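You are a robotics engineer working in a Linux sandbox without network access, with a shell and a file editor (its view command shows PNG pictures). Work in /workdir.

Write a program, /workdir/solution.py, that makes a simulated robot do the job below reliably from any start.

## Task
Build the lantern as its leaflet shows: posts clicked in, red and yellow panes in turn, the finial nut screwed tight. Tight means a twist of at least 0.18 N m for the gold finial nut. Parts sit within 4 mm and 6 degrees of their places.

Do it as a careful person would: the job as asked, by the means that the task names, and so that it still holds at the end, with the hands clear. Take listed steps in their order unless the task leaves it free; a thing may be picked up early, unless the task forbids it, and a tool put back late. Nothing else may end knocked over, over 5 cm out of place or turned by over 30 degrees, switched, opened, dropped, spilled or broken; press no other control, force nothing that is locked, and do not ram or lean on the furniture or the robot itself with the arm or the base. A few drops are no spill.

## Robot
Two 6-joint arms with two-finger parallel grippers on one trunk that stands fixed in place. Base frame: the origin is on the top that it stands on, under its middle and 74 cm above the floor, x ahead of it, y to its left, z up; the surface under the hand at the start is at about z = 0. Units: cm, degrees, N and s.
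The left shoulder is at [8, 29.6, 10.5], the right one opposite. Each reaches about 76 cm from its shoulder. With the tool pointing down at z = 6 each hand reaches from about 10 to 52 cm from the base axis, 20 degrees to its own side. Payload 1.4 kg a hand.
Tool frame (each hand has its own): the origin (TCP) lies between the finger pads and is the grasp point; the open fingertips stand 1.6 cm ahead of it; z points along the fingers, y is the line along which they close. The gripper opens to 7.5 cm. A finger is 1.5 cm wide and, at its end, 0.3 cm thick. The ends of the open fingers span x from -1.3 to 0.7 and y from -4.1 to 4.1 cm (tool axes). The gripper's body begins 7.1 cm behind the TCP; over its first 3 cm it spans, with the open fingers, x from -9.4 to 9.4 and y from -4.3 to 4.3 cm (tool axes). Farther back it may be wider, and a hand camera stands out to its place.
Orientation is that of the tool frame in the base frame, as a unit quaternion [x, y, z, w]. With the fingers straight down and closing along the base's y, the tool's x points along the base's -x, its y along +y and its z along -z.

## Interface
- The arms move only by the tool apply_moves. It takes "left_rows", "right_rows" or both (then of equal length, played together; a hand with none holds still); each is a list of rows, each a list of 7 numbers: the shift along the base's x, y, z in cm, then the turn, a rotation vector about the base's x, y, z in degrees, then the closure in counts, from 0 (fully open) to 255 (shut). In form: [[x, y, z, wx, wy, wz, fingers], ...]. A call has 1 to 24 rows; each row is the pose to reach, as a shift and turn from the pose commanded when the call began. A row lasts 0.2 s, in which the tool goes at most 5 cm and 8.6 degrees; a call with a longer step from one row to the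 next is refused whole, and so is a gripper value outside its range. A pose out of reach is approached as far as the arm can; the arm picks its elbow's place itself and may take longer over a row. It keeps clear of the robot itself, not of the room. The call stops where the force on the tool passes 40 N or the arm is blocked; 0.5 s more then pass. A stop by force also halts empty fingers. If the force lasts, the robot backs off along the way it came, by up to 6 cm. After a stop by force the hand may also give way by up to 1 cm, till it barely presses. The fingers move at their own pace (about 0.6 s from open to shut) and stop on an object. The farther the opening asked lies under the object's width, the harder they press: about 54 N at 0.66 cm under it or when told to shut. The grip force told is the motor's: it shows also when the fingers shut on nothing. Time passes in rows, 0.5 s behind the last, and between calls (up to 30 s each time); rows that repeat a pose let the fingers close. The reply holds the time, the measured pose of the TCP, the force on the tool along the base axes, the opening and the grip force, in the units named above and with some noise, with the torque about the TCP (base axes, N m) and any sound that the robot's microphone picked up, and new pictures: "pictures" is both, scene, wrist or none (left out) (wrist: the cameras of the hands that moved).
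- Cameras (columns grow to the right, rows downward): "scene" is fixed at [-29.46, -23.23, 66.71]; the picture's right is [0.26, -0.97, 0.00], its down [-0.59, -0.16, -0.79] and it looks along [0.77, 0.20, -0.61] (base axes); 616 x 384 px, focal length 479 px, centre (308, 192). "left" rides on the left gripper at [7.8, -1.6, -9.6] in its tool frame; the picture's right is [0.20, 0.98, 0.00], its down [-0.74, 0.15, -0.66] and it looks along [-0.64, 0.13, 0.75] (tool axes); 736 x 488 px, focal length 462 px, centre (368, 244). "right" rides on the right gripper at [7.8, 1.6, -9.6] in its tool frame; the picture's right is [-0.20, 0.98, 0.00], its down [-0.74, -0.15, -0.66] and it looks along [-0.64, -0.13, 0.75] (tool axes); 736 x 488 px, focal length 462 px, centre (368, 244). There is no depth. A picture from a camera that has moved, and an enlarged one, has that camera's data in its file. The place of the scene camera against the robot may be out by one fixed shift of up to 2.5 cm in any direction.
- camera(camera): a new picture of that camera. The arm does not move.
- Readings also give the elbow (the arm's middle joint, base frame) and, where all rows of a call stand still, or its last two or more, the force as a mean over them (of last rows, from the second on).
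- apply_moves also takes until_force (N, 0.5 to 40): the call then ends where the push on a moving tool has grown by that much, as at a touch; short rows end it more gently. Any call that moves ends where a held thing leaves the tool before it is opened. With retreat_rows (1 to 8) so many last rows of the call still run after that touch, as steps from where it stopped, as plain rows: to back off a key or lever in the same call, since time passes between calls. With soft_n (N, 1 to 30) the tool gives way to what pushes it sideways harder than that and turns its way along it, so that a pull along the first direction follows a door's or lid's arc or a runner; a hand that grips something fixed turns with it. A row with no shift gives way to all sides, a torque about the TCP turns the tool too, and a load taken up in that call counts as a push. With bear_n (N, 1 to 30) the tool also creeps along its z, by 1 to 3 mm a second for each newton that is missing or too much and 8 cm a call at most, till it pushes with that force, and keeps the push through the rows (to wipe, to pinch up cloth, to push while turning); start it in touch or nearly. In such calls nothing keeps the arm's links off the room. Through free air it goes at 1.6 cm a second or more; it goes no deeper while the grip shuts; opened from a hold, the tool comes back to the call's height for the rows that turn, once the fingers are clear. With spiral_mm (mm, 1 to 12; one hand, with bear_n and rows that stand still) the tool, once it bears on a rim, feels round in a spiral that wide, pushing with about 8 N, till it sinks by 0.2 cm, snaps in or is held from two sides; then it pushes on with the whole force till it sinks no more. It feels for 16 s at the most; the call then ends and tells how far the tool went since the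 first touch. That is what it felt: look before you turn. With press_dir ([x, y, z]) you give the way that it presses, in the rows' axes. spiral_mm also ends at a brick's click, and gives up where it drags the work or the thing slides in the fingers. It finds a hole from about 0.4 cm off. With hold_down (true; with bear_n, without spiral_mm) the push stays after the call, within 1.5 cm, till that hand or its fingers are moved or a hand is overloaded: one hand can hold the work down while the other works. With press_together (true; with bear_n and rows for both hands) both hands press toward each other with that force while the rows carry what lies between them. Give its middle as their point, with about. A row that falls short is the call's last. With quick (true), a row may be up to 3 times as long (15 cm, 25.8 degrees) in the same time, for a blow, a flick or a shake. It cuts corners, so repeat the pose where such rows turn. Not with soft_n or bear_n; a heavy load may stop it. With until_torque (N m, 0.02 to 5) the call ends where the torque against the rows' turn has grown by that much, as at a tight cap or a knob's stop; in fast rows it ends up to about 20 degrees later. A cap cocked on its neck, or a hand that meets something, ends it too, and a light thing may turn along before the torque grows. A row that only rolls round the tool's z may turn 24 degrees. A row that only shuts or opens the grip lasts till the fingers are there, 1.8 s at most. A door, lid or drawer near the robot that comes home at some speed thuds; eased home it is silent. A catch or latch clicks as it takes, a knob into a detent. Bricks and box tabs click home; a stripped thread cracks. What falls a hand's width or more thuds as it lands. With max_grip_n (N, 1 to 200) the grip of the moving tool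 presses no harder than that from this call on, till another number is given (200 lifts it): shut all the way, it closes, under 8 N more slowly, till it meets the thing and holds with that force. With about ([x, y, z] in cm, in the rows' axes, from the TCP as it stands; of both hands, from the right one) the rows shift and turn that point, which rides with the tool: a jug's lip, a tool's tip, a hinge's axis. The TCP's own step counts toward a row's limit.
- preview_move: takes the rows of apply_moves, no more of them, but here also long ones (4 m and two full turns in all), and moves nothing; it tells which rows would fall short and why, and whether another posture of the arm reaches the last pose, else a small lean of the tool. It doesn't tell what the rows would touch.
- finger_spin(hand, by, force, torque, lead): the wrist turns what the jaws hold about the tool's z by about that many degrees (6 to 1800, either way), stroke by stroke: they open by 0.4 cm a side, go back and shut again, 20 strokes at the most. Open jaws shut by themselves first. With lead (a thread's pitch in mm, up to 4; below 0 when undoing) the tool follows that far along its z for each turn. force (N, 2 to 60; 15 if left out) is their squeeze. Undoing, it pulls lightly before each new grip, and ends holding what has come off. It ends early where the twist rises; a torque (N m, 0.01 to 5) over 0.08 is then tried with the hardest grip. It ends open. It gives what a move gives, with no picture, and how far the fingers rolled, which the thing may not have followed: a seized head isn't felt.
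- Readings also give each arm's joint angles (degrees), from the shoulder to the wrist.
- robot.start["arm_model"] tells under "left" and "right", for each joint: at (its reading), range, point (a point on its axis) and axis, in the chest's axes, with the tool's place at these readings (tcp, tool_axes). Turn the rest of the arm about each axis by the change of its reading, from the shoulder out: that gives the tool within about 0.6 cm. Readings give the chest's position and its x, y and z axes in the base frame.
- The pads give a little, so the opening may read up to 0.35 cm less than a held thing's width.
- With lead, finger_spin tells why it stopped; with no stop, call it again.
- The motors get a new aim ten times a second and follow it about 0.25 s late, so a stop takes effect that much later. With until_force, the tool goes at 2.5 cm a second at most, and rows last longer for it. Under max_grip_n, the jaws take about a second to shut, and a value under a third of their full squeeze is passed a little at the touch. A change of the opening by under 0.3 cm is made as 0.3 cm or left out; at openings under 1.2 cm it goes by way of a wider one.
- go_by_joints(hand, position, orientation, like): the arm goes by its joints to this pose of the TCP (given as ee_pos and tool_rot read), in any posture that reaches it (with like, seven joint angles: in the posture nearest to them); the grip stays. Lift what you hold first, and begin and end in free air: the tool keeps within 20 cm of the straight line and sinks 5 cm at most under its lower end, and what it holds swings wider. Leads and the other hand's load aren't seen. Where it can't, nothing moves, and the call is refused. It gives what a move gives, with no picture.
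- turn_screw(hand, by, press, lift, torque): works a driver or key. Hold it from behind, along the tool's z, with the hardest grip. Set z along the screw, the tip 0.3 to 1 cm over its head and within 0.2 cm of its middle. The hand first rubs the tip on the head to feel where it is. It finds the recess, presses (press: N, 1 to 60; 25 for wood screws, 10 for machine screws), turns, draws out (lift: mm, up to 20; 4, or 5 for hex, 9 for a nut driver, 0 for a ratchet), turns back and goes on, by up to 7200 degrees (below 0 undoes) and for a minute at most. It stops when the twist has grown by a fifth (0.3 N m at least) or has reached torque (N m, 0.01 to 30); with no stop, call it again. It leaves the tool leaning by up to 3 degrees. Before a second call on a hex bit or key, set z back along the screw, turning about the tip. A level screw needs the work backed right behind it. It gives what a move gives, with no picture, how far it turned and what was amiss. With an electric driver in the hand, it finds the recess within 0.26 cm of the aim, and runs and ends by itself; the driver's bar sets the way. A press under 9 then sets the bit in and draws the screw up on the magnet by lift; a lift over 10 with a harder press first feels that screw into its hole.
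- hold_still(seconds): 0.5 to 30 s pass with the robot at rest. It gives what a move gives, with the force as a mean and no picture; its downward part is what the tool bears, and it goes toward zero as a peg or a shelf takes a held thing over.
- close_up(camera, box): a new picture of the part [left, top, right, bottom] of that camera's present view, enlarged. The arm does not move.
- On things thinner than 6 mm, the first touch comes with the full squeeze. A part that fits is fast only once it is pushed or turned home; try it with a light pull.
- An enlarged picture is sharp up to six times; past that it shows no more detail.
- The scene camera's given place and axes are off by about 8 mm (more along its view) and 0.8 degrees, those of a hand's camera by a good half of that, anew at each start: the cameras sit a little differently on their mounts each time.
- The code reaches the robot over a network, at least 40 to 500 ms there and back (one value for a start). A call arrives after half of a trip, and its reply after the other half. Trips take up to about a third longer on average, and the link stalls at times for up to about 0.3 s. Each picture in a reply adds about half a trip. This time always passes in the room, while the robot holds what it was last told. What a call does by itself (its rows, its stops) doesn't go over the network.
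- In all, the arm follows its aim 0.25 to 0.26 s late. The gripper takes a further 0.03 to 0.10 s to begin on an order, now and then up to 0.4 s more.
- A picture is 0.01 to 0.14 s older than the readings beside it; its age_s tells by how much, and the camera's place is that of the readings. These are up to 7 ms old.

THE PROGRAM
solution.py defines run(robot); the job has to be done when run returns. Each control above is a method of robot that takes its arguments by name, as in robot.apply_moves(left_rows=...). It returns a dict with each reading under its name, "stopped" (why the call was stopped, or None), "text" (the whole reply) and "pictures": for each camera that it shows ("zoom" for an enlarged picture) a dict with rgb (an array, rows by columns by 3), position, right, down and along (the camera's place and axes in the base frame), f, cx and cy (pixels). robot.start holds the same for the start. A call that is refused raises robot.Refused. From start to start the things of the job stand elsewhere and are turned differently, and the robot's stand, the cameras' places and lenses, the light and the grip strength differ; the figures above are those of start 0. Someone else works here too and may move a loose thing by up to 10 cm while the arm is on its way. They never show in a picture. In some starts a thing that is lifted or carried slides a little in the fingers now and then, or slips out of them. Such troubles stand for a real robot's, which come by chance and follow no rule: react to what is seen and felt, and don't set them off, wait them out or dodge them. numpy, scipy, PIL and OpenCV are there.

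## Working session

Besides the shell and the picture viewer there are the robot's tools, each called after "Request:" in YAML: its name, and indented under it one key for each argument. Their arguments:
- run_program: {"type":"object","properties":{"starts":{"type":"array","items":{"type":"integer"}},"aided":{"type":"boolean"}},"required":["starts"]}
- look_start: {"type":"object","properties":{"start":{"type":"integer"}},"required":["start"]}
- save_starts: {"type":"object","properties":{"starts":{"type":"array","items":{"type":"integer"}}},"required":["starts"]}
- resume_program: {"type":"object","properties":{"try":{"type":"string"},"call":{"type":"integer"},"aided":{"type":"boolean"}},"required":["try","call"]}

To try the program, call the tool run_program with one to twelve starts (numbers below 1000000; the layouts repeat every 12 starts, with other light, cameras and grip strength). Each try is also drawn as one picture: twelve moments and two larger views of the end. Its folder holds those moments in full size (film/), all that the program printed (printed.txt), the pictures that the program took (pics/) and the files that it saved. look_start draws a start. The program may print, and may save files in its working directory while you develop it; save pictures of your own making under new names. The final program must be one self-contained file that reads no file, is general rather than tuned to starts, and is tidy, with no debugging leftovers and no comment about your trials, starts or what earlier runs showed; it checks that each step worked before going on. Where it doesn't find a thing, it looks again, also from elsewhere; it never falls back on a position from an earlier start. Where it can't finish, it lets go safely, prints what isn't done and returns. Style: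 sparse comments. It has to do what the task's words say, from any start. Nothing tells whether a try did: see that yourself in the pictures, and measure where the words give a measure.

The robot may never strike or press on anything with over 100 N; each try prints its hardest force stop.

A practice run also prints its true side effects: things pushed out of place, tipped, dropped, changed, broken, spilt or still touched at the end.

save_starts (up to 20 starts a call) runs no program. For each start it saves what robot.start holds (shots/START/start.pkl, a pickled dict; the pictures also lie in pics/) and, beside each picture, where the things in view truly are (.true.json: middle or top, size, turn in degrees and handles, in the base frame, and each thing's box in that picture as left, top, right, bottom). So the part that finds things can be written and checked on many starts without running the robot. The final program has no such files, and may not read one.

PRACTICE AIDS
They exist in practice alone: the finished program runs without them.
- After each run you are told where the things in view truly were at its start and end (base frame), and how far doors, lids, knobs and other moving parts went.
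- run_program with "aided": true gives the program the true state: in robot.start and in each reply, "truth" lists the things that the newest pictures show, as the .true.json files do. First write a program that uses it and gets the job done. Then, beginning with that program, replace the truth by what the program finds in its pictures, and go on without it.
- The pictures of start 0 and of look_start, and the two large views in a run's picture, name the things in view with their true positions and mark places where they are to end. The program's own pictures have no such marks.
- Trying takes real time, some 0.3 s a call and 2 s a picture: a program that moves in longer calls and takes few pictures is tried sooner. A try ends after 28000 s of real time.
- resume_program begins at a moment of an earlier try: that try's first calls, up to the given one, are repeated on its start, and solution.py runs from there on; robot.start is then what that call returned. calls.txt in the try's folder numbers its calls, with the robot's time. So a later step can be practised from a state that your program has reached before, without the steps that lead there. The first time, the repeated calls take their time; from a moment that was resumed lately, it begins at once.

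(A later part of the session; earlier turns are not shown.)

```bash
cd /workdir && cat src/d_arm.py
```

```text
# ------------------------------------------------------------ keeping clear

# Upright bodies of each thing: half sizes in x and y, bottom, top, corner radius.
BULK = {
    "base": [(9.2, 9.2, 0, DECK, 9.2), (0.4, 0.4, 0, 14.3, 0.4)],
    "roof": [(9.2, 9.2, 0, 1.5, 9.2), (5.5, 5.5, 0, 2.1, 5.5), (3, 3, 0, 2.9, 3), (1.8, 1.8, 0, 3.7, 1.8)],
    "post": [(0.68, 0.68, 0, 9, 0.68)], "red": [(2.55, 0.2, 0, 9.1, 0)], "yellow": [(2.55, 0.2, 0, 9.1, 0)],
    "ring": [(2.07, 2.07, 0, 4.4, 2.07)], "nut": [(1.4, 1.4, 0, 3.7, 1.4)],
    "post rack": [(6, 9.5, 0, 2, 0)], "pane rack": [(8, 9.5, 0, 2, 0)],
    "trunk": [(5.3, 5.3, 0, 11, 5.3), (3, 3, 0, 150, 3)], "shoulder": [(5, 5, 0, 15, 5), (5.5, 10, 0, 1, 0)]}
PANE_BALLS = [(x, 0, z, 0.35) for x in np.linspace(-2.25, 2.25, 6) for z in np.linspace(0.35, 8.7, 8)]
CARGO = {kind: np.array(balls, float) for kind, balls in {
    "post": [(0, 0, z, 0.7) for z in np.linspace(0.7, 8.3, 9)], "red": PANE_BALLS, "yellow": PANE_BALLS,
    "ring": [(*p, 1) for p in lathe([(1, 1.2), (3.4, 1.2)], 6)], "nut": [(0, 0, 1, 1.5), (0, 0, 2.5, 1.2)],
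    "roof": [(*p, 0.8) for p in np.r_[lathe([(0.7, 8.4)], 30), lathe([(0.7, 5.5), (0.7, 2.5)], 12)]]}.items()}
FINGER_BALLS = np.array([
    (x, t / 2, z, max(t / 2, 0.25)) for z, back, front, t, n in [
        (1.35, -0.6, 0.3, 0.35, 3), (0.8, -1.1, 0.45, 0.45, 3), (0.2, -1.7, 0.45, 0.55, 4), (-0.5, -2.4, 0.35, 0.7, 4),
        (-1.3, -3.1, 0.2, 0.9, 4), (-2.2, -4, 0, 1.2, 4), (-3.2, -5, -0.2, 1.5, 4), (-4.3, -6.3, -0.4, 1.9, 4),
        (-5.6, -8.8, -0.6, 2.2, 5)] for x in np.linspace(back, front, n)])
HAND_BALLS = np.array([(x, y, -7.9, 1.7) for x in (-8, -5.6, -3.2, -0.8) for y in (-5, -2.6, 0, 2.6, 5)]
                      + [(-4.4, 0, z, 3.5) for z in (-11, -14, -17, -20)] + [(x, 0, -12, 1.5) for x in (1, 3.5, 6)])
EASY = rad([(-88, -50, 40, 5, -64, -111), (88, 50, 150, 82, 64, 111)])
LEVER = np.array([45, 42, 35, 22, 18, 12])


def gap_to(thing, P):
    """Distance of points from a thing's bodies."""
    X = np.abs(apply(inv(thing.world()), P.reshape(-1, 3)) + (0, 0, 100)) - (0, 0, 100)
    best = np.full(len(X), 99.)
    for hx, hy, z0, z1, r in BULK[thing.kind]:
        a, b = X[:, 0] - hx + r, X[:, 1] - hy + r
        side = np.hypot(np.maximum(a, 0), np.maximum(b, 0)) + np.minimum(np.maximum(a, b), 0) - r
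        end = np.maximum(z0 - X[:, 2], X[:, 2] - z1)
        best = np.minimum(best, np.hypot(np.maximum(side, 0), np.maximum(end, 0)) + np.minimum(np.maximum(side, end), 0))
    return best.reshape(P.shape[:-1])


def extent(things):
    """Corners of boxes round the things."""
    return np.concatenate([apply(t.world(), block(2 * hx, 2 * hy, z0, z1)) for t in things for hx, hy, z0, z1, _ in BULK[t.kind]])


def fence_round(points):
    return ConvexHull(np.asarray(points)[:, :2]).equations


class Room:
    """What is known to stand about, and the fences within which nothing else does."""

    def __init__(self, robot):
        self.arms = [Arm(robot, name, self) for name in HANDS]
        self.left, self.right = self.arms
        self.things, self.lost, self.seats = [], [], []
        self.fixed = [Node("trunk", np.eye(4))] + [Node("shoulder", pose(arm.root * (1, 1, 0))) for arm in self.arms]
        self.home = []
        for arm in self.arms:
            P, r = arm.balls(arm.q[None])
            self.home.append(np.concatenate([P[0] + r[:, None] * d for d in lathe([(0, 1)], 8)]))
        self.home = np.concatenate(self.home)
        self.kit, self.floor, self.whim = np.zeros((0, 3)), 14.3, 0
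        self.widen([])

    def widen(self, things):
        """Takes the ground under these things into the fences."""
        for thing in things:
            hx, hy, _, _, r = BULK[thing.kind][0]
            rim = lathe([(0, r + 2.5)], 12) if r else rounded(2 * hx + 5, 2 * hy + 5, 2.5, 0, 1)
            self.kit = np.r_[self.kit, apply(thing.world(), rim)]
        low = self.home[self.home[:, 2] < 20]
        self.low_fence = fence_round(np.r_[self.kit, low[low[:, 0] > 25], block(20, 52, 0, 1, (2, 0))])
        self.sides = self.kit[:, 1].min(initial=-43.5), self.kit[:, 1].max(initial=43.5)
        self.high_fence = fence_round(np.r_[self.kit, self.home, block(30, 78, 0, 1), block(1, 50, 0, 1, (58, 0))])

    def of(self, *kinds):
        return [t for t in self.things if t.kind in kinds]

    def family(self, thing):
        return [t for t in self.things if thing in t.chain()]

    def lose(self, part):
        """Notes that a part is not where it was thought to be."""
        part.attach(None)
        self.things.remove(part)
        self.lost.append(part)
        self.unseat(part)

    def unseat(self, part):
        for seat in self.seats:
            if seat.part is part:
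                seat.part = None

    def other(self, arm):
        return self.right if arm is self.left else self.left

    def in_sight(self):
        return self.things + [n for arm in self.arms for n in (arm.hand, arm.camera, *arm.fingers)]


# -------------------------------------------------------------------- arms

class Arm:
    """One arm. Its readings differ from the truth: `hand` is the best estimate of the true tool pose."""

    def __init__(self, robot, name, room):
        self.robot, self.name, self.room = robot, name, room
        self.root = np.add(robot.start["arm_model"][name]["point"][0], robot.start["chest position"])
        self.root[2] = robot.start["chest position"][2]
        self.hand = Node("palm", np.eye(4))
        self.fingers = [Node("finger", np.eye(4), self.hand) for _ in range(2)]
        self.zero, self.tool, self.shift, self.skew = np.zeros(6), np.eye(4), np.zeros(3), np.eye(3)
        self.held, self.span, self.closure = None, 0, 0
        self.lens = np.array([robot.start["pictures"][name][k] for k in ("cx", "cy", "f")])
        self.read(robot.start)
        self.command, self.ahead = self.reading.copy(), deg(self.q[0])
        self.mount = inv(self.reading) @ camera_pose(robot.start["pictures"][name])
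        self.camera = Node("lens", self.mount, self.hand)
        self.random, self.clicked = np.random.default_rng(1), False

    def read(self, reply):
        get = lambda key: np.array(reply[f"{self.name}_{key}"], float)
        self.reading = pose(get("ee_pos"), Rotation.from_quat(get("tool_rot")).as_matrix())
        self.width, self.force, self.torque = float(get("width")), get("contact_force"), get("ft_torque")
        self.put(inverse(self.root, self.reading)[0])
        for finger, s in zip(self.fingers, (1, -1)):
            finger.T = pose((0, s * self.width / 2, 0), np.diag([1., s, 1]))

    def put(self, q):
        self.q, self.hand.T = q, self.true(q)[0]

    def true(self, q):
        T, joints = forward(self.root, q + self.zero)
        T = T @ self.tool
        return pose(T[..., :3, 3] + self.shift, self.skew @ T[..., :3, :3]), joints

    def trust(self):
        """Keeps what a fit found about the hand's pose."""
        T = self.true(self.q)[0]
        self.shift = self.shift + self.hand.place - T[:3, 3]
        self.skew = expm(logm(self.hand.T[:3, :3] @ T[:3, :3].T @ self.skew))

    def solve(self, T):
        return inverse(self.root, pose(T[..., :3, 3] - self.shift, self.skew.T @ T[..., :3, :3]) @ inv(self.tool), self.zero)

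    def to_read(self, T):
        """What the readings will show when the tool is truly at T."""
        return forward(self.root, self.solve(T)[0])[0]

    def balls(self, q, width=None, cargo=True):
        """Balls that fill the arm and what it carries; the arm's own big ones come first."""
        T, joints = self.true(q)
        width = self.width if width is None else width
        F = FINGER_BALLS + (0, width / 2, 0, 0)
        local = [[(*self.mount[:3, 3] - 1.2 * self.mount[:3, 2], 2.6)], HAND_BALLS, F, F * (1, -1, 1, 1)]
        if cargo and self.held:
            local.append(np.c_[apply(self.held.T, CARGO[self.held.kind][:, :3]), CARGO[self.held.kind][:, 3]])
        local = np.concatenate(local)
        shoulder, elbow, pitch, wrist = joints
        limbs = [a + s * (b - a) for a, b, ss in ((shoulder, elbow, (0.5, 0.75, 1)), (elbow, pitch, (0.2, 0.4, 0.6, 0.8, 1)),
                                                  (pitch, wrist, (0.5, 1))) for s in ss]
        limbs.append(wrist + 6.5 * unit(np.cross(wrist - pitch, np.cross(UP, shoulder - self.root))))
        P = np.concatenate([np.stack(limbs, -2), apply(T, local[:, :3])], -2)
        return P, np.r_[np.full(len(limbs), 4.), local[:, 3]]

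    def clearance(self, q, width=None, cargo=True, skip=(), beside=None):
        """For each posture the room around the arm in cm, less a share that grows away from the fingertips.

        beside: postures of the other arm to reckon with, if not its present one.
        """
        P, r = self.balls(q, width, cargo)
        room, big = self.room, r > 1.45
        grown = r + 0.8 * big
        gap = P[..., 2] - room.floor
        for thing in room.things + room.fixed:
            if thing not in skip and self.hand not in thing.chain():
                E = extent([thing])
                near = (np.abs(P - (E.max(0) + E.min(0)) / 2) < np.ptp(E, axis=0) / 2 + grown[:, None] + 4).all(-1)
                gap[near] = np.minimum(gap[near], gap_to(thing, P[near]))
        low, high = (-(P[..., :2] @ f[:, :2].T + f[:, 2]).max(-1) for f in (room.low_fence, room.high_fence))
        fence = np.minimum(high, np.maximum(low + np.maximum(P[..., 2] - 8, 0) / 3, P[..., 2] - 21)) + 2
        fence[:, :3] = 99
        elbow_in = np.minimum(P[:, 2, 1] - room.sides[0], room.sides[1] - P[:, 2, 1])
        wrist_out = ((P[:, 9] - self.root) * turn(2, q[:, 0])[:, :, 0]).sum(1)
        gap = np.minimum(gap, fence) - grown
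        gap = np.min([np.where(big | (gap > 0), gap, 10 * gap).min(-1), 4 * (elbow_in - 6.3), wrist_out - 6], 0)
        other = room.other(self)
        for posture in [other.q] if beside is None else beside:
            Q, s = other.balls(posture[None])
            mine, theirs = (np.flatnonzero((k > 1.75) | (np.arange(len(k)) % 4 == 0)) for k in (r, s))
            between = cdist(P[:, mine].reshape(-1, 3), Q[0, theirs]) - s[theirs]
            gap = np.minimum(gap, (between.min(1).reshape(len(q), -1) - r[mine]).min(1) - 2.5)
        return gap

    def connect(self, ends):
        """Postures from one end to the other, clear of everything and high where they can be; or None."""
        tight = np.minimum(self.clearance(ends) - 0.25, 1.5)

        def free(a, b):
            q = a + np.linspace(0, 1, int(norm((b - a) * LEVER) / 1.3) + 2)[:, None] * (b - a)
            need = np.minimum(1.5, (tight + 0.12 * norm((q[:, None] - ends) * LEVER, axis=2)).min(1))
            return all((self.clearance(q[k::3]) > need[k::3]).all() for k in range(min(3, len(q))))

        if norm((ends[1] - ends[0]) * LEVER) < 12 and free(*ends):
            return ends
        for scatter in (0.25, 0.5):
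            s = np.clip(self.random.uniform(-0.3, 1.3, (400, 1)), 0, 1).repeat(6, 1)
            s[::3, 0] = self.random.permutation(s[::3, 0])
            q = ends[0] + s * (ends[1] - ends[0]) + self.random.normal(0, scatter, (400, 6)) * self.random.uniform(0.1, 1, (400, 1))
            q = np.clip(q, LOW + 0.08, HIGH - 0.08)[(np.abs(q[:, 4]) < 1.3) & (q[:, 2] > 0.6)]
            q = np.r_[ends, q[self.clearance(q) > 2]]
            low = np.clip(16.5 - self.lowest(q), 0, 12) / 3
            cost = (norm((q[:, None] - q) * LEVER, axis=2) + 3) * (1 + np.maximum(low[:, None], low))
            checked = set()
            for _ in range(40):
                before = dijkstra(cost, indices=1, return_predecessors=True)[1]
                if before[0] < 0:
                    break
                path = [0]
                while path[-1] != 1:
                    path.append(before[path[-1]])
                for a, b in zip(path, path[1:]):
                    if (a, b) not in checked and not free(q[a], q[b]):
                        cost[a, b] = cost[b, a] = 0
                        break
                    checked.add((a, b))
                else:
                    return q[path]

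    def way_out(self, q):
        """Short steps from a posture to one that is high up and has room around it."""
        way, gap = [q], self.clearance(q[None])[0]
        while len(way) < 25 and (gap < 2.5 or self.lowest(way[-1][None])[0] < 16):
            q = way[-1] + 2 * unit(self.random.normal(size=(80, 6))) / LEVER
            room = deg(np.minimum(q - LOW, HIGH - q).min(1))
            gaps = np.minimum(self.clearance(q), self.clearance((q + way[-1]) / 2) + 0.2)
            score = np.where((gaps > min(gap - 0.05, 1.5)) & (room > 2), 2 * np.minimum(gaps, 3) + self.lowest(q), -np.inf)
            if not np.isfinite(score.max()):
                break
            way.append(q[np.argmax(score)])
            gap = gaps[np.argmax(score)]
        return np.array(way)

    def route(self, goal):
        path = self.connect(np.array([self.q, goal]))
        if path is None:
            out, back = self.way_out(self.q), self.way_out(goal)
            path = self.connect(np.array([out[-1], back[-1]]))
            if path is None:
                raise Trouble(f"no clear way for the {self.name} arm")
            path = np.r_[out[:-1], path, back[-2::-1]]
        return path

    def play(self, poses, **options):
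        """Runs the commanded poses as rows; tells whether all of them ran."""
        for i in range(0, len(poses), 24):
            part = poses[i:i + 24]
            rows = [[*(T[:3, 3] - self.command[:3, 3]).tolist(), *deg(logm(T[:3, :3] @ self.command[:3, :3].T)).tolist(),
                     self.closure] for T in part]
            self.reply = self.robot.apply_moves(**{self.name + "_rows": rows}, **options)
            for arm in self.room.arms:
                arm.read(self.reply)
            self.clicked |= any(word in self.reply["text"] for word in ("snap", "click"))
            cut = bool(self.reply["stopped"]) or "out of reach" in self.reply["text"]
            cm, degrees = apart(self.reading, part[-1])
            lost = cut or cm > 2.5 or degrees > 8 or "now the measured" in self.reply["text"]
            self.command = self.reading.copy() if lost else part[-1].copy()
            if self.held and self.closure == 255 and self.width < self.span / 2:
                part, self.held = self.held, None
                self.room.lose(part)
                raise Trouble(f"the {part.kind} slipped out of the fingers")
            if cut:
                on_cut(self)  #D
                return False
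        return True

    def travel(self, T, midway=None, path=None):
        """Through free air to the true pose T. midway is called before the hand comes down among the things."""
        if apart(self.hand.T, T)[0] > 12:
            self.shift, self.skew = np.zeros(3), np.eye(3)
        goal, room = self.solve(T)
        if room < 0:
            raise Trouble(f"out of the {self.name} arm's reach")
        path, q = self.route(goal) if path is None else path, []
        path[0], path[-1] = inverse(self.root, self.command)[0], goal
        for a, b in zip(path, path[1:]):
            fine = forward(self.root, a + np.linspace(0, 1, 41)[:, None] * (b - a))[0]
            steps = np.array([apart(A, B) for A, B in zip(fine, fine[1:])]).max(0) * 40
            n = int(max(steps / (3.6, 7.5))) + 1
            q += list(a + np.arange(1, n + 1)[:, None] / n * (b - a))
        k = max(np.flatnonzero(self.lowest(np.array(q)) > 11.5), default=-1) + 1
        poses = forward(self.root, np.array(q))[0]
        for leg, then in ((poses[:k], midway), (poses[k:], None)) if midway and 0 < k < len(q) else ((poses, None),):
            if not self.play(leg):
                raise Trouble(f"the {self.name} arm was stopped on its way")
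            if then:
                then()

    def travel_to_one(self, poses, midway=None):
        """To the first of these poses that there is a way to; tells whether there was one."""
        for _ in range(3):
            if not len(poses):
                break
            try:
                path = self.route(self.solve(poses[0])[0])
            except Trouble:
                poses = poses[norm(poses[:, :3, 3] - poses[0, :3, 3], axis=1) > 8]
            else:
                self.travel(poses[0], midway, path)
                return True
        return False

    def parking(self):
        return pose(self.root * (1, 1, 0) + rz(self.ahead) @ (21, 0, 33), pointing(self.ahead, 45))

    def rise(self):
        """Straight up from the start pose, and into parking."""
        self.slide(pose(self.hand.place * (1, 1, 0) + (0, 0, 18.5), pointing(0, 16)))
        self.park()

    def park(self):
        if apart(self.hand.T, self.parking())[0] > 3:
            self.travel(self.parking())
        if not self.held and self.closure < 255:
            self.jaws(0)

    def slide(self, T, step=1.5, **options):
        """Straight to the true pose T."""
        goal = self.to_read(T)
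        cm, degrees = apart(self.command, goal)
        return self.play(line(self.command, goal, int(max(cm / step, degrees / 6)) + 1), **options)

    def nudge(self, d, step=1.5, **options):
        """Shifts the commanded pose."""
        return self.play(line(self.command, shifted(self.command, d), int(norm(d) / step) + 1), **options)

    def swing(self, T, centre, degrees, **options):
        """Round an upright axis, to the true pose T turned by so many degrees."""
        angles = np.linspace(self.turned(T), degrees, int(abs(degrees - self.turned(T)) / 7) + 2)[1:]
        return self.play(self.to_read(orbit(T, centre, angles)), **options)

    def turned(self, T):
        return deg(logm(self.hand.T[:3, :3] @ T[:3, :3].T)[2])

    def lag(self):
        """How much higher the tool stands than it is told to."""
        return self.reading[2, 3] - self.command[2, 3]

    def settle(self, T, within=0.08, tries=3):
        """To the true pose T, making up for the joints' give."""
        for _ in range(tries):
            goal = self.to_read(T)
            miss, twist = goal[:3, 3] - self.reading[:3, 3], logm(goal[:3, :3] @ self.reading[:3, :3].T)
            if norm(miss) < within and deg(norm(twist)) < 1:
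                break
            aim = pose(self.command[:3, 3] + miss, expm(twist) @ self.command[:3, :3])
            self.play(line(self.command, aim, int(max(norm(miss), deg(norm(twist)) / 4)) + 1))

    def jaws(self, width, **options):
        self.closure = int(round(255 * np.clip(1 - width / 7.5, 0, 1)))
        self.play([self.command], **options)

    def look(self, around=None):
        """A picture from the hand's camera, enlarged round some points if they are given."""
        if around is not None:
            C = apply(inv(self.camera.world()), around)
            uv = self.lens[:2] + self.lens[2] * C[:, :2] / np.maximum(C[:, 2:], 1)
            size = 2 * self.lens[:2]
            half = size / 2 * np.clip(((np.ptp(uv, axis=0) + 30) / size).max(), 0.2, 1)
            middle = np.clip((uv.min(0) + uv.max(0)) / 2, half, size - half)
            if half[0] < 0.4 * size[0]:
                box = np.r_[np.ceil(middle - half), np.floor(middle + half)].astype(int).tolist()
                return View(self.robot.close_up(camera=self.name, box=box)["pictures"]["zoom"], self.camera)
        return View(self.robot.camera(camera=self.name)["pictures"][self.name], self.camera)

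    def sees(self, T, points, wide=False):
        """For each pose of the hand, which points are in its picture and not behind its shut or wide open fingers."""
        C = apply(inv(T @ self.camera.T), points)
        u, v = np.moveaxis(self.lens[:2] + self.lens[2] * C[..., :2] / np.maximum(C[..., 2:], 1), -1, 0)
        edge = np.where(np.abs(u - 368) < 85, 410, 140) if wide else np.minimum(150 + np.abs(u - 380), 420)
        return (C[..., 2] > 3) & (u > 30) & (u < 700) & (v > 30) & (v < edge)

    def lowest(self, q):
        P, r = self.balls(q)
        return (P[..., 2] - r).min(1)

    def lookouts(self, point):
        """Some postures from which the point is in the picture."""
        q = self.random.uniform(*EASY, (30000, 6))
        T = self.true(q)[0]
        seen = (self.sees(T, [point]) | self.sees(T, [point], True))[:, 0]
        return q[seen & (T[:, 2, 3] > 5) & (T[:, 0, 3] > 0) & (norm(T[:, :3, 3] - point, axis=1) < 48)][:2000]

    def viewpoints(self, point, distances=(24, 34), pixel=(368, 120), sway=(90, 20), n=3000):
        """Reachable, clear poses from which the point shows near this pixel."""
        rnd = self.random
        R = (pointing(heading(point - self.root) + rnd.uniform(-100, 100, n), rnd.uniform(-30, 60, n))
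             @ turn(0, rnd.normal(0, 0.25, n)))
        uv = (np.array(pixel) + rnd.uniform(-1, 1, (n, 2)) * sway - self.lens[:2]) / self.lens[2]
        sight = apply(self.camera.T, unit(np.c_[uv, np.ones(n)]) * rnd.uniform(*distances, (n, 1)))
        T = pose(point - np.einsum("nij,nj->ni", R, sight), R)
        q, room = self.solve(T)
        ok = (room > 6) & (np.abs(q[:, 4]) < 1.2)
        T, q = T[ok], q[ok]
        ok = self.clearance(q) > 2 if len(q) else []
        return T[ok], q[ok]
```

```bash
cd /workdir && cat src/e_plan.py src/h_run.py
```

```text
# ------------------------------------------------------ grasps and regrasps

class Hold:
    """One way to grip a part. Pinches: height on the part, offset across it, depth along the fingers, merit."""

    def __init__(self, pinches, width, opening, grip, leans=(-65, 65), headings=(0,), liked=10, final=True, rolls=(0,)):
        self.width, self.opening, self.grip, self.final = width, opening, grip, final
        found = [(pose((x, 0, z), pointing(a, lean)) @ pose((0, 0, -depth), rz(roll)), merit - abs(lean - liked) / 15 - abs(roll) / 5)
                 for z, x, depth, merit in pinches for lean in range(leans[0], leans[1] + 1, 5) for a in headings for roll in rolls]
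        self.poses, self.merit = (np.array(column) for column in zip(*found))
        self.height = pinches[0][0]


PANE_HOLDS = [Hold([(8.1, x, 0.4, -abs(x) / 2) for x in (-1.2, -0.6, 0, 0.6, 1.2)], 0.39, 2.4, 40),
              Hold([(7.9, 0, 0.3, 0)], 5.06, 6.8, 12, headings=(90,), final=False)]
HOLDS = {"post": [Hold([(7.9, 0, 0.1, 0)], 1.35, 3.4, 200)], "red": PANE_HOLDS, "yellow": PANE_HOLDS,
         "ring": [Hold([(3.2, 0, 0.7, 0), (3.7, 0, 0.9, -1)], 4, 6.4, 20)],
         "roof": [Hold([(3.3, 0, 0.9, 0)], 3.7, 6, 200, headings=(0, 15, 30, 45))],
         "nut": [Hold([(0.9, 0, 1.2, 0), (1.1, 0, 1.1, -0.5)], 2.7, 4.6, 200, (10, 35), liked=20),
                 Hold([(0.9, 0, 1.2, 5)], 2.8, 5.2, 30, (-140, 140), final=False, liked=0, rolls=(-16, 0, 16))]}
TURNS = {"post": 36, "red": 2, "yellow": 2, "ring": 36, "roof": 6, "nut": 36}
FIRST_TURN, LIFTS = 60, pose([(0, 0, 1.5), (0, 0, 3)])
Plan = namedtuple("Plan", "score arm hold grasp pick place seat")


def alike(kind):
    """The turns about a part's axis that change nothing."""
    return pose(R=rz(np.arange(TURNS[kind]) * 360 / TURNS[kind]))


def backed(T, cm):
    return T @ pose((0, 0, -cm))


def weakest(*scores):
    """A chain's score: near that of its weakest link, but the others count a little."""
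    return 2 - 3 * np.logaddexp.reduce(-np.array(scores) / 3)


class Seat:
    """A place for a part, on a holder or on the table.

    way: shifts from there on the way in. mouth: how much higher the part rests if it misses.
    poses: the part's allowed poses in the seat's frame. settled: the pose that it takes once let go.
    turns: angles through which the hand has to turn the part there.
    """

    def __init__(self, kind, holder, T, way, mouth=0, poses=None, settled=None, turns=()):
        self.kind, self.holder, self.node = kind, holder, Node(None, T, holder)
        self.way, self.mouth, self.settled, self.turns = np.array(way, float), mouth, settled, turns
        self.part, self.loose = None, False
        self.poses = alike(kind) if poses is None else poses

    def takes(self, part):
        """Whether the seat is empty and made for such a part; a rack's slots take panes of either colour."""
        return not self.part and (part.kind == self.kind or part.kind == "yellow" and self.holder.kind == "pane rack")

    def twin(self):
        """The same place, as a stopover."""
        return Seat(self.kind, self.holder, self.node.T, self.way, self.mouth)

    def shifts(self):
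        return self.way @ self.holder.world()[:3, :3].T if self.holder else self.way

    def moves(self):
        return [*pose(self.shifts()), *(orbit(np.eye(4), self.node.place, a) for a in self.turns)]


def lantern_seats(base, arms):
    """The places of the parts, in the order of the leaflet. Slots near a shoulder come first, as they may need a stopover."""
    seats = [Seat("ring", base, pose((0, 0, DECK)), [(0, 0, 13.5), (0, 0, 12.2)], ROD_TOP - DECK)]
    seats += [Seat("post", base, pose(R=rz(a)) @ pose((CIRCLE, 0, 1.4)), [(0, 0, 3.2), (0, 0, 1.6)], 1.2)
              for a in range(0, 360, 60)]
    for kind, first in (("red", 30), ("yellow", 90)):
        slots = [Seat(kind, base, pose(R=rz(a)) @ pose((APOTHEM, 0, 1.1), rz(90)),
                      [rz(a) @ (2.6, 0, 2.5), (0, 0, 2.3), (0, 0, 1.9)], 1.5) for a in range(first, 360, 120)]
        seats += sorted(slots, key=lambda slot: min(norm(slot.node.place - arm.root) for arm in arms))
    return seats + [Seat("roof", base, pose((0, 0, ROOF_SEAT)), [(0, 0, 6.2), (0, 0, 4.6)], 3.65),
                    Seat("nut", base, pose((0, 0, ROD_TOP - 0.3)), [(0, 0, 2.2), (0, 0, 0.9)], 0.3,
                         turns=(30, -30, -FIRST_TURN))]


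def rack_seats(rack):
    if rack.kind == "post rack":
        return [Seat("post", rack, pose((x, y, 0.8)), [(0, 0, 3.2), (0, 0, 1.6)], 1.2) for x in (-3.5, 3.5) for y in (-7, 0, 7)]
    return [Seat("red", rack, pose((x, y, 0.5)), [(0, 0, 3.5), (0, 0, 1.9)], 1.5) for x in (-4.3, 4.3) for y in (-7.5, 0, 7.5)]


class Planner:
    """Chooses arm and grasp, and where no single grasp will do, a place to set the part down in between."""

    def __init__(self, room, part):
        self.room, self.part = room, part

    def ease(self, arm, hold, T, moves):
        """For tool poses T that hold the part, how easy it is to come, hold and leave; -inf where it can't."""
        stages = [(T, hold.opening, 0), (backed(T, 2.5), hold.opening, 0.3), (backed(T, 5), hold.opening, 0.5)]
        stages += [(move @ T, hold.width, 0) for move in moves]
        solved, other = [arm.solve(S) for S, _, _ in stages], self.room.other(arm)
        parked = [other.solve(other.parking())[0]]
        room, bent = np.min([r for _, r in solved], 0), np.abs(solved[0][0])
        ok = np.nonzero((room > 1) & (bent[..., 0] < 1.65) & (bent[..., 4] < 1.25) & (T[..., 2, 2] < -0.2))
        gap = np.full(len(ok[0]), 1.2)
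        for k, ((q, _), (_, width, more)) in enumerate(zip(solved, stages)):
            live = gap > -0.6
            if live.any():
                gap[live] = np.minimum(gap[live], arm.clearance(q[ok][live], width, False, [self.part], parked[:k == 2]) - more)
        score, last_resort = np.full(room.shape, -np.inf), (gap < 0.05) | (room[ok] < 3)
        score[ok] = np.where(gap > -0.6, 3 * gap + np.minimum(room[ok], 12) / 4 - bent[ok][:, 4] - 10 * last_resort, -np.inf)
        return score

    def options(self, poses, moves=LIFTS, among=None, final=False):
        """For each arm and hold: the ease of each grasp with the part in the best of these poses, and the tool's pose."""
        found = {}
        for arm in self.room.arms:
            for hold in HOLDS[self.part.kind]:
                T = poses[None] @ hold.poses[:, None]
                score = np.full(T.shape[:2], -np.inf)
                wanted = np.isfinite(among[arm, hold][0]) if among else np.ones(len(T), bool)
                if wanted.any() and (hold.final or not final):
                    score[wanted] = self.ease(arm, hold, T[wanted], moves)
                found[arm, hold] = score.max(1), T[np.arange(len(T)), score.argmax(1)]
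        return found

    def as_held(self, arm, hold, seat):
        """The best way into a seat with the grasp that the hand has now."""
        T = seat.node.world() @ seat.poses @ inv(self.part.T)
        score = self.ease(arm, hold, T, seat.moves())
        return Plan(score.max(), arm, hold, None, None, T[score.argmax()], seat)

    def link(self, picks, places, seat):
        plans = []
        for (arm, hold), (a, pick) in picks.items():
            b, place = places[arm, hold]
            score = hold.merit + a + b + arm.random.normal(0, self.room.whim, len(a))
            k = np.argmax(score)
            plans.append(Plan(score[k], arm, hold, hold.poses[k], pick[k], place[k], seat))
        return max(plans, key=lambda plan: plan.score)

    def into(self, seat, picks=None, final=False):
        return self.options(seat.node.world() @ seat.poses, seat.moves(), picks, final)

    def out_of(self, T):
        return self.options(T @ alike(self.part.kind))

    def in_place(self, seat):
        """The best grasp of the part as it sits in its seat."""
        picks = self.options(self.part.world() @ alike(self.part.kind), seat.moves()[1:], final=True)
        return self.link(picks, picks, seat)

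    def direct(self, seat):
        self.picks = self.out_of(self.part.world())
        return self.link(self.picks, self.into(seat, self.picks, True), seat)

    def detour(self, seat, spares):
        """The first move of the best chain of two or three."""
        end, stops = self.into(seat, final=True), []
        for spare in spares:
            leave = self.out_of(spare.node.world() @ (spare.poses[0] if spare.settled is None else spare.settled))
            stops.append((self.link(self.picks, self.into(spare, self.picks), spare), leave, self.link(leave, end, seat).score))
        chains = [(weakest(first.score, last), first) for first, _, last in stops]
        if max((score for score, _ in chains), default=-np.inf) < 2:
            for second, _, last in stops:
                if np.isfinite(last):
                    come = self.into(second.seat)
                    chains += [(weakest(first.score, self.link(leave, come, None).score, last) - 1, first) for first, leave, _ in stops]
        score, first = max(chains, key=lambda chain: chain[0], default=(-np.inf, None))
        return first and first._replace(score=score)

    def free_spots(self, n):
        """Places on the table with room round them, within easy reach."""
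        room = self.room
        P = np.stack(np.meshgrid(np.arange(12, 54, 2.), np.arange(-36, 37, 2.), [0.5]), -1).reshape(-1, 3)
        gap = np.min([gap_to(t, P) - 2 * (extent([t])[:, 2].max() > 5) for t in room.things + room.fixed if t is not self.part], 0)
        gap = np.minimum(gap, -(P[:, :2] @ room.low_fence[:, :2].T + room.low_fence[:, 2]).max(1) - 2)
        reach = np.min([np.abs(norm(P[:, :2] - arm.root[:2], axis=1) - 31) for arm in room.arms], 0)
        score, spots = np.where(gap > 3, np.minimum(gap, 12) - np.maximum(reach - 7, 0) / 2, -np.inf), []
        while len(spots) < n and np.isfinite(score.max()):
            spots.append(P[np.argmax(score)] * (1, 1, 0))
            score[norm(P - spots[-1], axis=1) < 7] = -np.inf
        return spots

    def table_seats(self, many):
        kind, seats, way = self.part.kind, [], [(0, 0, 3), (0, 0, 1)]
        for spot in self.free_spots(12 if many else 4):
            if kind != "nut":
                seats.append(Seat(kind, None, pose(spot), way))
                continue
            tipped = np.array([pose((0, 0, 1.37 * abs(np.sin(rad(t)))), rz(a) @ ry(t)) for t in (-26, 26) for a in range(0, 360, 15)])
            seats.append(Seat(kind, None, pose(spot), way, poses=tipped, settled=np.eye(4)))
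            arm = min(self.room.arms, key=lambda arm: norm(spot - arm.root))
            seats += [Seat(kind, None, pose(spot, rz(heading(arm.root - spot) + a)), way, poses=LYING_NUT @ pose(R=rz([0, 180])))
                      for a in (range(0, 360, 40) if many else (0, 70, -70))]
        return seats


def run(robot):
    job = Job(robot)
    try:
        job.build()
    except (Trouble, ValueError, robot.Refused) as trouble:
        print("Giving up:", trouble)
    job.leave()
    left = [seat.kind for seat in job.open_seats()] if job.steps else ["the whole lantern"]
    print("Not done: " + ", ".join(left) if left else "The lantern is built.")
```

```bash
cd /workdir && cat src/c_vision.py
```

```text
# ------------------------------------------------------------------ vision

def spread(cm, degrees):
    """Information matrix of a pose with these standard deviations."""
    return np.diag(1 / np.r_[np.ones(3) * cm, rad(np.ones(3) * degrees)] ** 2)


class Node:
    """A frame with an estimated pose T in its parent, and perhaps a shape."""

    def __init__(self, kind, T, parent=None):
        self.kind, self.T, self.parent = kind, np.array(T, float), parent
        self.pieces, self.rest = SHAPE.get(kind, []), self.T.copy()

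    def world(self):
        return self.T if self.parent is None else self.parent.world() @ self.T

    def chain(self):
        return [self] + (self.parent.chain() if self.parent else [])

    def attach(self, parent):
        T = self.world()
        self.parent, self.T = parent, T if parent is None else inv(parent.world()) @ T

    @property
    def place(self):
        return self.world()[:3, 3]

    @property
    def axis(self):
        return self.world()[:3, 2]


def tone(rgb):
    """Brightness, redness and yellowness on a log scale, where a colour cast is only an offset."""
    v = np.log(np.asarray(rgb, np.float32) + 12)
    return np.stack([0.6 * v.mean(-1), v[..., 0] - v[..., 1], 0.7 * (v[..., 1] - v[..., 2])], -1)


def camera_pose(picture):
    axes = np.array([picture["right"], picture["down"], picture["along"]], float).T
    return pose(picture["position"], Rotation.from_matrix(axes).as_matrix())


class View:
    """A picture and the node of the camera that took it."""

    def __init__(self, picture, camera):
        self.camera, self.f = camera, picture["f"]
        self.centre = np.array([picture["cx"], picture["cy"]]) - 0.5
        self.rgb = cv2.GaussianBlur(np.asarray(picture["rgb"], np.float32), (0, 0), 0.7)
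        self.size = np.array(self.rgb.shape[1::-1])
        self.tone, self.open = tone(self.rgb), np.ones(self.rgb.shape[:2], np.float32)

    def project(self, X):
        C = apply(inv(self.camera.world()), X)
        return self.centre + self.f * C[..., :2] / np.maximum(C[..., 2:], 0.1), C

    def rays(self, uv):
        d = np.concatenate([(uv - self.centre) / self.f, np.ones(np.shape(uv)[:-1] + (1,))], -1)
        return unit(d @ self.camera.world()[:3, :3].T)

    def inside(self, uv, margin=3):
        return ((uv > margin) & (uv < self.size - 1 - margin)).all(-1)

    def shows(self, uv, C):
        return self.inside(uv) & (C[..., 2] > 3) & (sample(self.open, uv) > 0.5)


def sample(image, uv):
    uv = np.asarray(uv, np.float32)
    if not uv.size:
        return np.zeros(uv.shape[:-1] + image.shape[2:], np.float32)
    flat = np.clip(uv.reshape(len(uv), -1, 2), -9, 9999)
    return cv2.remap(image, flat, None, cv2.INTER_LINEAR, borderMode=cv2.BORDER_REPLICATE).reshape(uv.shape[:-1] + image.shape[2:])


def cast(eye, rays, things):
    """For each ray the distance, material and index of the first thing it meets."""
    far = np.where(rays[:, 2] < -0.01, -eye[2] / np.minimum(rays[:, 2], -0.01) + 1.5, 1e3)
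    material, who = np.full(len(rays), MATERIAL["table"]), np.full(len(rays), -1)
    for k, thing in enumerate(things):
        T = thing.world()
        o, d = (eye - T[:3, 3]) @ T[:3, :3], rays @ T[:3, :3]
        for piece in thing.pieces:
            to = piece.centre - o
            along = d @ to
            near = np.flatnonzero((to @ to - along ** 2 < piece.radius ** 2) & (along > -piece.radius))
            if not len(near):
                continue
            slope = d[near] @ piece.planes[:, :3].T
            t = -(piece.planes[:, :3] @ o + piece.planes[:, 3]) / np.where(np.abs(slope) < 1e-9, 1e-9, slope)
            enter, leave = np.where(slope < 0, t, -1e9).max(1), np.where(slope >= 0, t, 1e9).min(1)
            met = (enter < leave) & (enter > 0.5)
            enter = enter - 0.5 * piece.mark
            met &= enter < far[near]
            i = near[met]
            far[i], material[i], who[i] = enter[met], piece.material, k
    return far, material, who


class Outline:
    """Points along the visible outlines of some things in a view, with the contrast expected at each."""

    def __init__(self, view, targets, things, gap=5.0):
        self.view, self.targets = view, targets
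        eye = view.camera.place
        rows = []
        for k, thing in enumerate(targets):
            T = thing.world()
            o = (eye - T[:3, 3]) @ T[:3, :3]
            for piece in thing.pieces:
                if piece.quiet:
                    continue
                A, B = piece.points[piece.ends[:, 0]], piece.points[piece.ends[:, 1]]
                rim = np.flatnonzero(((o - A) * piece.n1).sum(1) * ((o - A) * piece.n2).sum(1) < 0)
                A, B = A[rim], B[rim]
                sight = (A + B) / 2 - o
                out = np.cross(B - A, sight)
                length = norm(out, axis=1) / (sight ** 2).sum(1) * view.f
                out = unit(out) * np.sign((out * (piece.n1 + piece.n2)[rim]).sum(1))[:, None]
                count = np.where(length < 1.5, 0, np.clip(np.round(length / gap), 1, 150)).astype(int)
                e = np.repeat(np.arange(len(rim)), count)
                s = (np.arange(len(e)) - np.repeat(np.cumsum(count) - count, count) + 0.5) / count[e]
                rows.append(np.c_[A[e] + s[:, None] * (B - A)[e], out[e] @ T[:3, :3].T, np.full(len(e), k),
                                  np.full(len(e), piece.material), np.minimum(length[e] / count[e] / gap, 1)])
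        rows = np.concatenate(rows)
        self.local, self.who = rows[:, :3], rows[:, 6].astype(int)
        uv, C = view.project(self.points())
        n = unit((rows[:, 3:6] @ view.camera.world()[:3, :3])[:, :2])
        ok = np.flatnonzero(view.shows(uv, C))
        depth, own = norm(C[ok], axis=1), rows[ok, 7].astype(int)
        step = max(1.5, view.f / 600)
        far, material, _ = cast(eye, view.rays(np.concatenate([uv[ok] + s * step * n[ok] for s in (-0.7, 1, 2.5)])), things)
        far, material = far.reshape(3, -1), material.reshape(3, -1)
        contrast = TONE[own] - TONE[material[1]]
        seen = (material[0] == own) & (far[0] > depth - 6) & (far[1] > depth - 0.6) & (material[2] == material[1])
        seen &= (material[1] != MATERIAL["unknown"]) & (norm(contrast, axis=1) > 0.08)
        ok = ok[seen]
        self.local, self.who, self.normal, self.weight = self.local[ok], self.who[ok], n[ok], rows[ok, 8]
        self.contrast = contrast[seen]
        self.uv, self.depth = uv[ok], C[ok, 2]

    def points(self):
        T = np.array([t.world() for t in self.targets])[self.who]
        return np.einsum("nij,nj->ni", T[:, :3, :3], self.local) + T[:, :3, 3]

    def strength(self, step):
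        """How well a step in tone, from outside to inside, matches the expected one: 0 to 1."""
        size = norm(self.contrast, axis=1)[:, None]
        along = np.einsum("nkc,nc->nk", step, self.contrast) / size
        return np.clip(along / (0.45 * size), 0, 1) * np.clip(along / (norm(step, axis=2) + 1e-6), 0, 1) ** 2, along

    def search(self, reach, keep=3):
        """Offsets along the normal of the best few edges near each point, and their strengths."""
        s = np.arange(-reach - 5, reach + 6)
        tangent = self.normal[:, ::-1] * (1, -1)
        at = self.uv[:, None] + s[:, None] * self.normal[:, None]
        rgb = sum(sample(self.view.rgb, at + t * tangent[:, None]) for t in (-1.2, 0, 1.2)) / 3
        shade = tone(rgb)
        value, along = self.strength(shade[:, :-4] - shade[:, 4:])
        peak = np.zeros_like(value)
        peak[:, 1:-1] = (along[:, 1:-1] >= along[:, :-2]) & (along[:, 1:-1] > along[:, 2:])
        value = (value + 0.02 * np.clip(along, 0, 2)) * peak * self.view.inside(at[:, 2:-2], 1)
        value[:, :3] = value[:, -3:] = 0
        best = np.argsort(-value, 1)[:, :keep]
        value = np.take_along_axis(value, best, 1)
        row = np.arange(len(best))[:, None, None]
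        window = rgb[row, np.clip(best[..., None] + 2 + np.arange(-3, 4), 0, len(s) - 1)]
        jump = window[:, :, :2].mean(2) - window[:, :, -2:].mean(2)
        rise = np.einsum("nkwc,nkc->nkw", window[:, :, :-1] - window[:, :, 1:], jump)
        rise = np.clip(rise - 0.3 * rise.max(2, keepdims=True), 0, None) + 1e-6
        return s[best + 2] + rise @ (np.arange(6) - 2.5) / rise.sum(2), np.where(value > 0.15, value, 0)

    def best_shift(self, reach, pick=None):
        """The shift of the picture, up to reach pixels, that fits the outline best."""
        k = max(1, int(reach / 14))
        small = cv2.GaussianBlur(self.view.tone, (0, 0), 0.9 * k)
        s = np.arange(-reach, reach + 1, 1.5 * k)
        shifts = np.stack(np.meshgrid(s, s), -1).reshape(-1, 2)
        at, n = self.uv[:, None] + shifts, 1.8 * k * self.normal[:, None]
        value = self.strength(sample(small, at - n) - sample(small, at + n))[0]
        score = self.weight @ np.where(self.view.inside(at), value, 0.25) / self.weight.sum()
        i = np.argmax(score - 0.06 * (shifts ** 2).sum(1) / reach ** 2)
        return shifts[i], score[i]


def twist_of(T):
    return np.r_[T[:3, 3], logm(T[:3, :3])]


class Fit:
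    """Moves the free nodes till the outlines of the targets lie on the edges in the pictures.

    looks: (view, targets) pairs. free: for each node its expected pose and the information on it.
    """

    def __init__(self, looks, free, things):
        self.looks, self.free, self.things = looks, free, things
        self.nodes = list(free)

    def outlines(self, gap):
        found = [Outline(view, targets, self.things, gap) for view, targets in self.looks if targets]
        return [o for o in found if len(o.uv)]

    def slopes(self, o, normal):
        """Pixel positions, and how their offsets along the normal change with each free node."""
        X = o.points()
        uv, C = o.view.project(X)
        g = np.c_[normal, -(normal * C[:, :2]).sum(1) / C[:, 2]] * (o.view.f / C[:, 2:]) @ o.view.camera.world()[:3, :3].T
        J = np.zeros((len(X), len(self.nodes), 6))
        cameras = o.view.camera.chain()
        for i, node in enumerate(self.nodes):
            sign = np.array([node in t.chain() for t in o.targets], float)[o.who] - (node in cameras)
            if sign.any():
                T = node.world()
                J[:, i] = sign[:, None] * np.c_[g @ T[:3, :3], np.cross(X - T[:3, 3], g) @ T[:3, :3]]
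        return uv, J.reshape(len(X), -1)

    def step(self, terms):
        n = 6 * len(self.nodes)
        H, b = np.zeros((n, n)), np.zeros(n)
        for i, node in enumerate(self.nodes):
            T0, info = self.free[node]
            s = slice(6 * i, 6 * i + 6)
            D = inv(T0) @ node.T
            A = np.eye(6)
            A[:3, :3] = D[:3, :3]
            A[3:, 3:] = expm(logm(D[:3, :3]) / 2)
            H[s, s], b[s] = A.T @ info @ A, -A.T @ info @ twist_of(D)
        for J, miss, w in terms:
            H += J.T @ (J * w[:, None])
            b += J.T @ (w * miss)
        for node, d in zip(self.nodes, np.linalg.solve(H, b).reshape(-1, 6)):
            node.T = node.T @ pose(d[:3], expm(d[3:]))

    def share(self, o):
        """Weights such that a long outline does not count as endless evidence."""
        total = np.bincount(o.who, o.weight, len(o.targets))
        most = np.array([120 if t.kind == "base" else 40 for t in o.targets])
        return o.weight * np.minimum(1, most / np.maximum(total, 1))[o.who]

    def rough(self, cm):
        """Slides each view's outlines as a whole onto the picture."""
        jobs = [(o, o.uv + o.best_shift(np.clip(cm * o.view.f / np.median(o.depth), 8, 200))[0])
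                for o in self.outlines(10.0)]
        for _ in range(3):
            terms = []
            for o, goal in jobs:
                for axis in np.eye(2):
                    uv, J = self.slopes(o, np.tile(axis, (len(goal), 1)))
                    terms.append((J, (goal - uv) @ axis, self.share(o) / (o.view.f / 15) ** 2))
            self.step(terms)
        return self

    def refine(self, cms=(0.8, 0.5, 0.25, 0.15)):
        for cm in cms:
            jobs = []
            for o in self.outlines(7.0 if cm > 0.3 else 5.0):
                scale = o.view.f / o.depth
                reach = int(np.clip(cm * np.median(scale), 4, 60))
                offset, value = o.search(reach)
                jobs.append((o, offset + (o.uv * o.normal).sum(1)[:, None], value, reach, np.hypot(0.5, 0.02 * scale)))
            for shrink in (0.6, 0.4, 0.3, 0.2):
                terms = []
                for o, goal, value, reach, noise in jobs:
                    uv, J = self.slopes(o, o.normal)
                    miss = goal - (uv * o.normal).sum(1)[:, None]
                    width = np.maximum(shrink * reach, 1.5 * noise)[:, None]
                    like = value / (1 + (miss / width) ** 2) ** 2
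                    k = np.argmax(like, 1)[:, None]
                    miss, like = np.take_along_axis(miss, k, 1)[:, 0], np.take_along_axis(like, k, 1)[:, 0]
                    terms.append((J, miss, self.share(o) * like * (1.5 / width[:, 0]) ** 2))
                self.step(terms)
        self.found = {}
        for o, goal, value, reach, noise in jobs:
            miss = goal - (o.view.project(o.points())[0] * o.normal).sum(1)[:, None]
            hit = ((np.abs(miss) < 2.5 * noise[:, None]) & (value > 0.25)).any(1)
            weight = o.weight * np.minimum(norm(o.contrast, axis=1) / 0.3, 1)
            for k, thing in enumerate(o.targets):
                self.found[o.view, thing] = np.array([weight[(o.who == k) & hit].sum(), weight[o.who == k].sum()])
        self.jobs = jobs
        return self

    def best_of(self, *methods):
        """Runs each method from the present poses, and keeps the result that the pictures support best."""
        start, tried = [node.T for node in self.nodes], []
        for method in methods:
            for node, T in zip(self.nodes, start):
                node.T = T
            method()
            share, length = self.support()
            tried.append((share * length / (length + 8), [node.T for node in self.nodes], self.found, self.jobs))
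        _, poses, self.found, self.jobs = max(tried, key=lambda trial: trial[0])
        for node, T in zip(self.nodes, poses):
            node.T = T

    def support(self, things=None, view=None):
        """The share of the outline that lies on edges, and the outline's length in points."""
        hit, total = sum((n for (v, t), n in self.found.items()
                          if (things is None or t in things) and view in (None, v)), np.zeros(2))
        return hit / max(total, 1e-6), total
```

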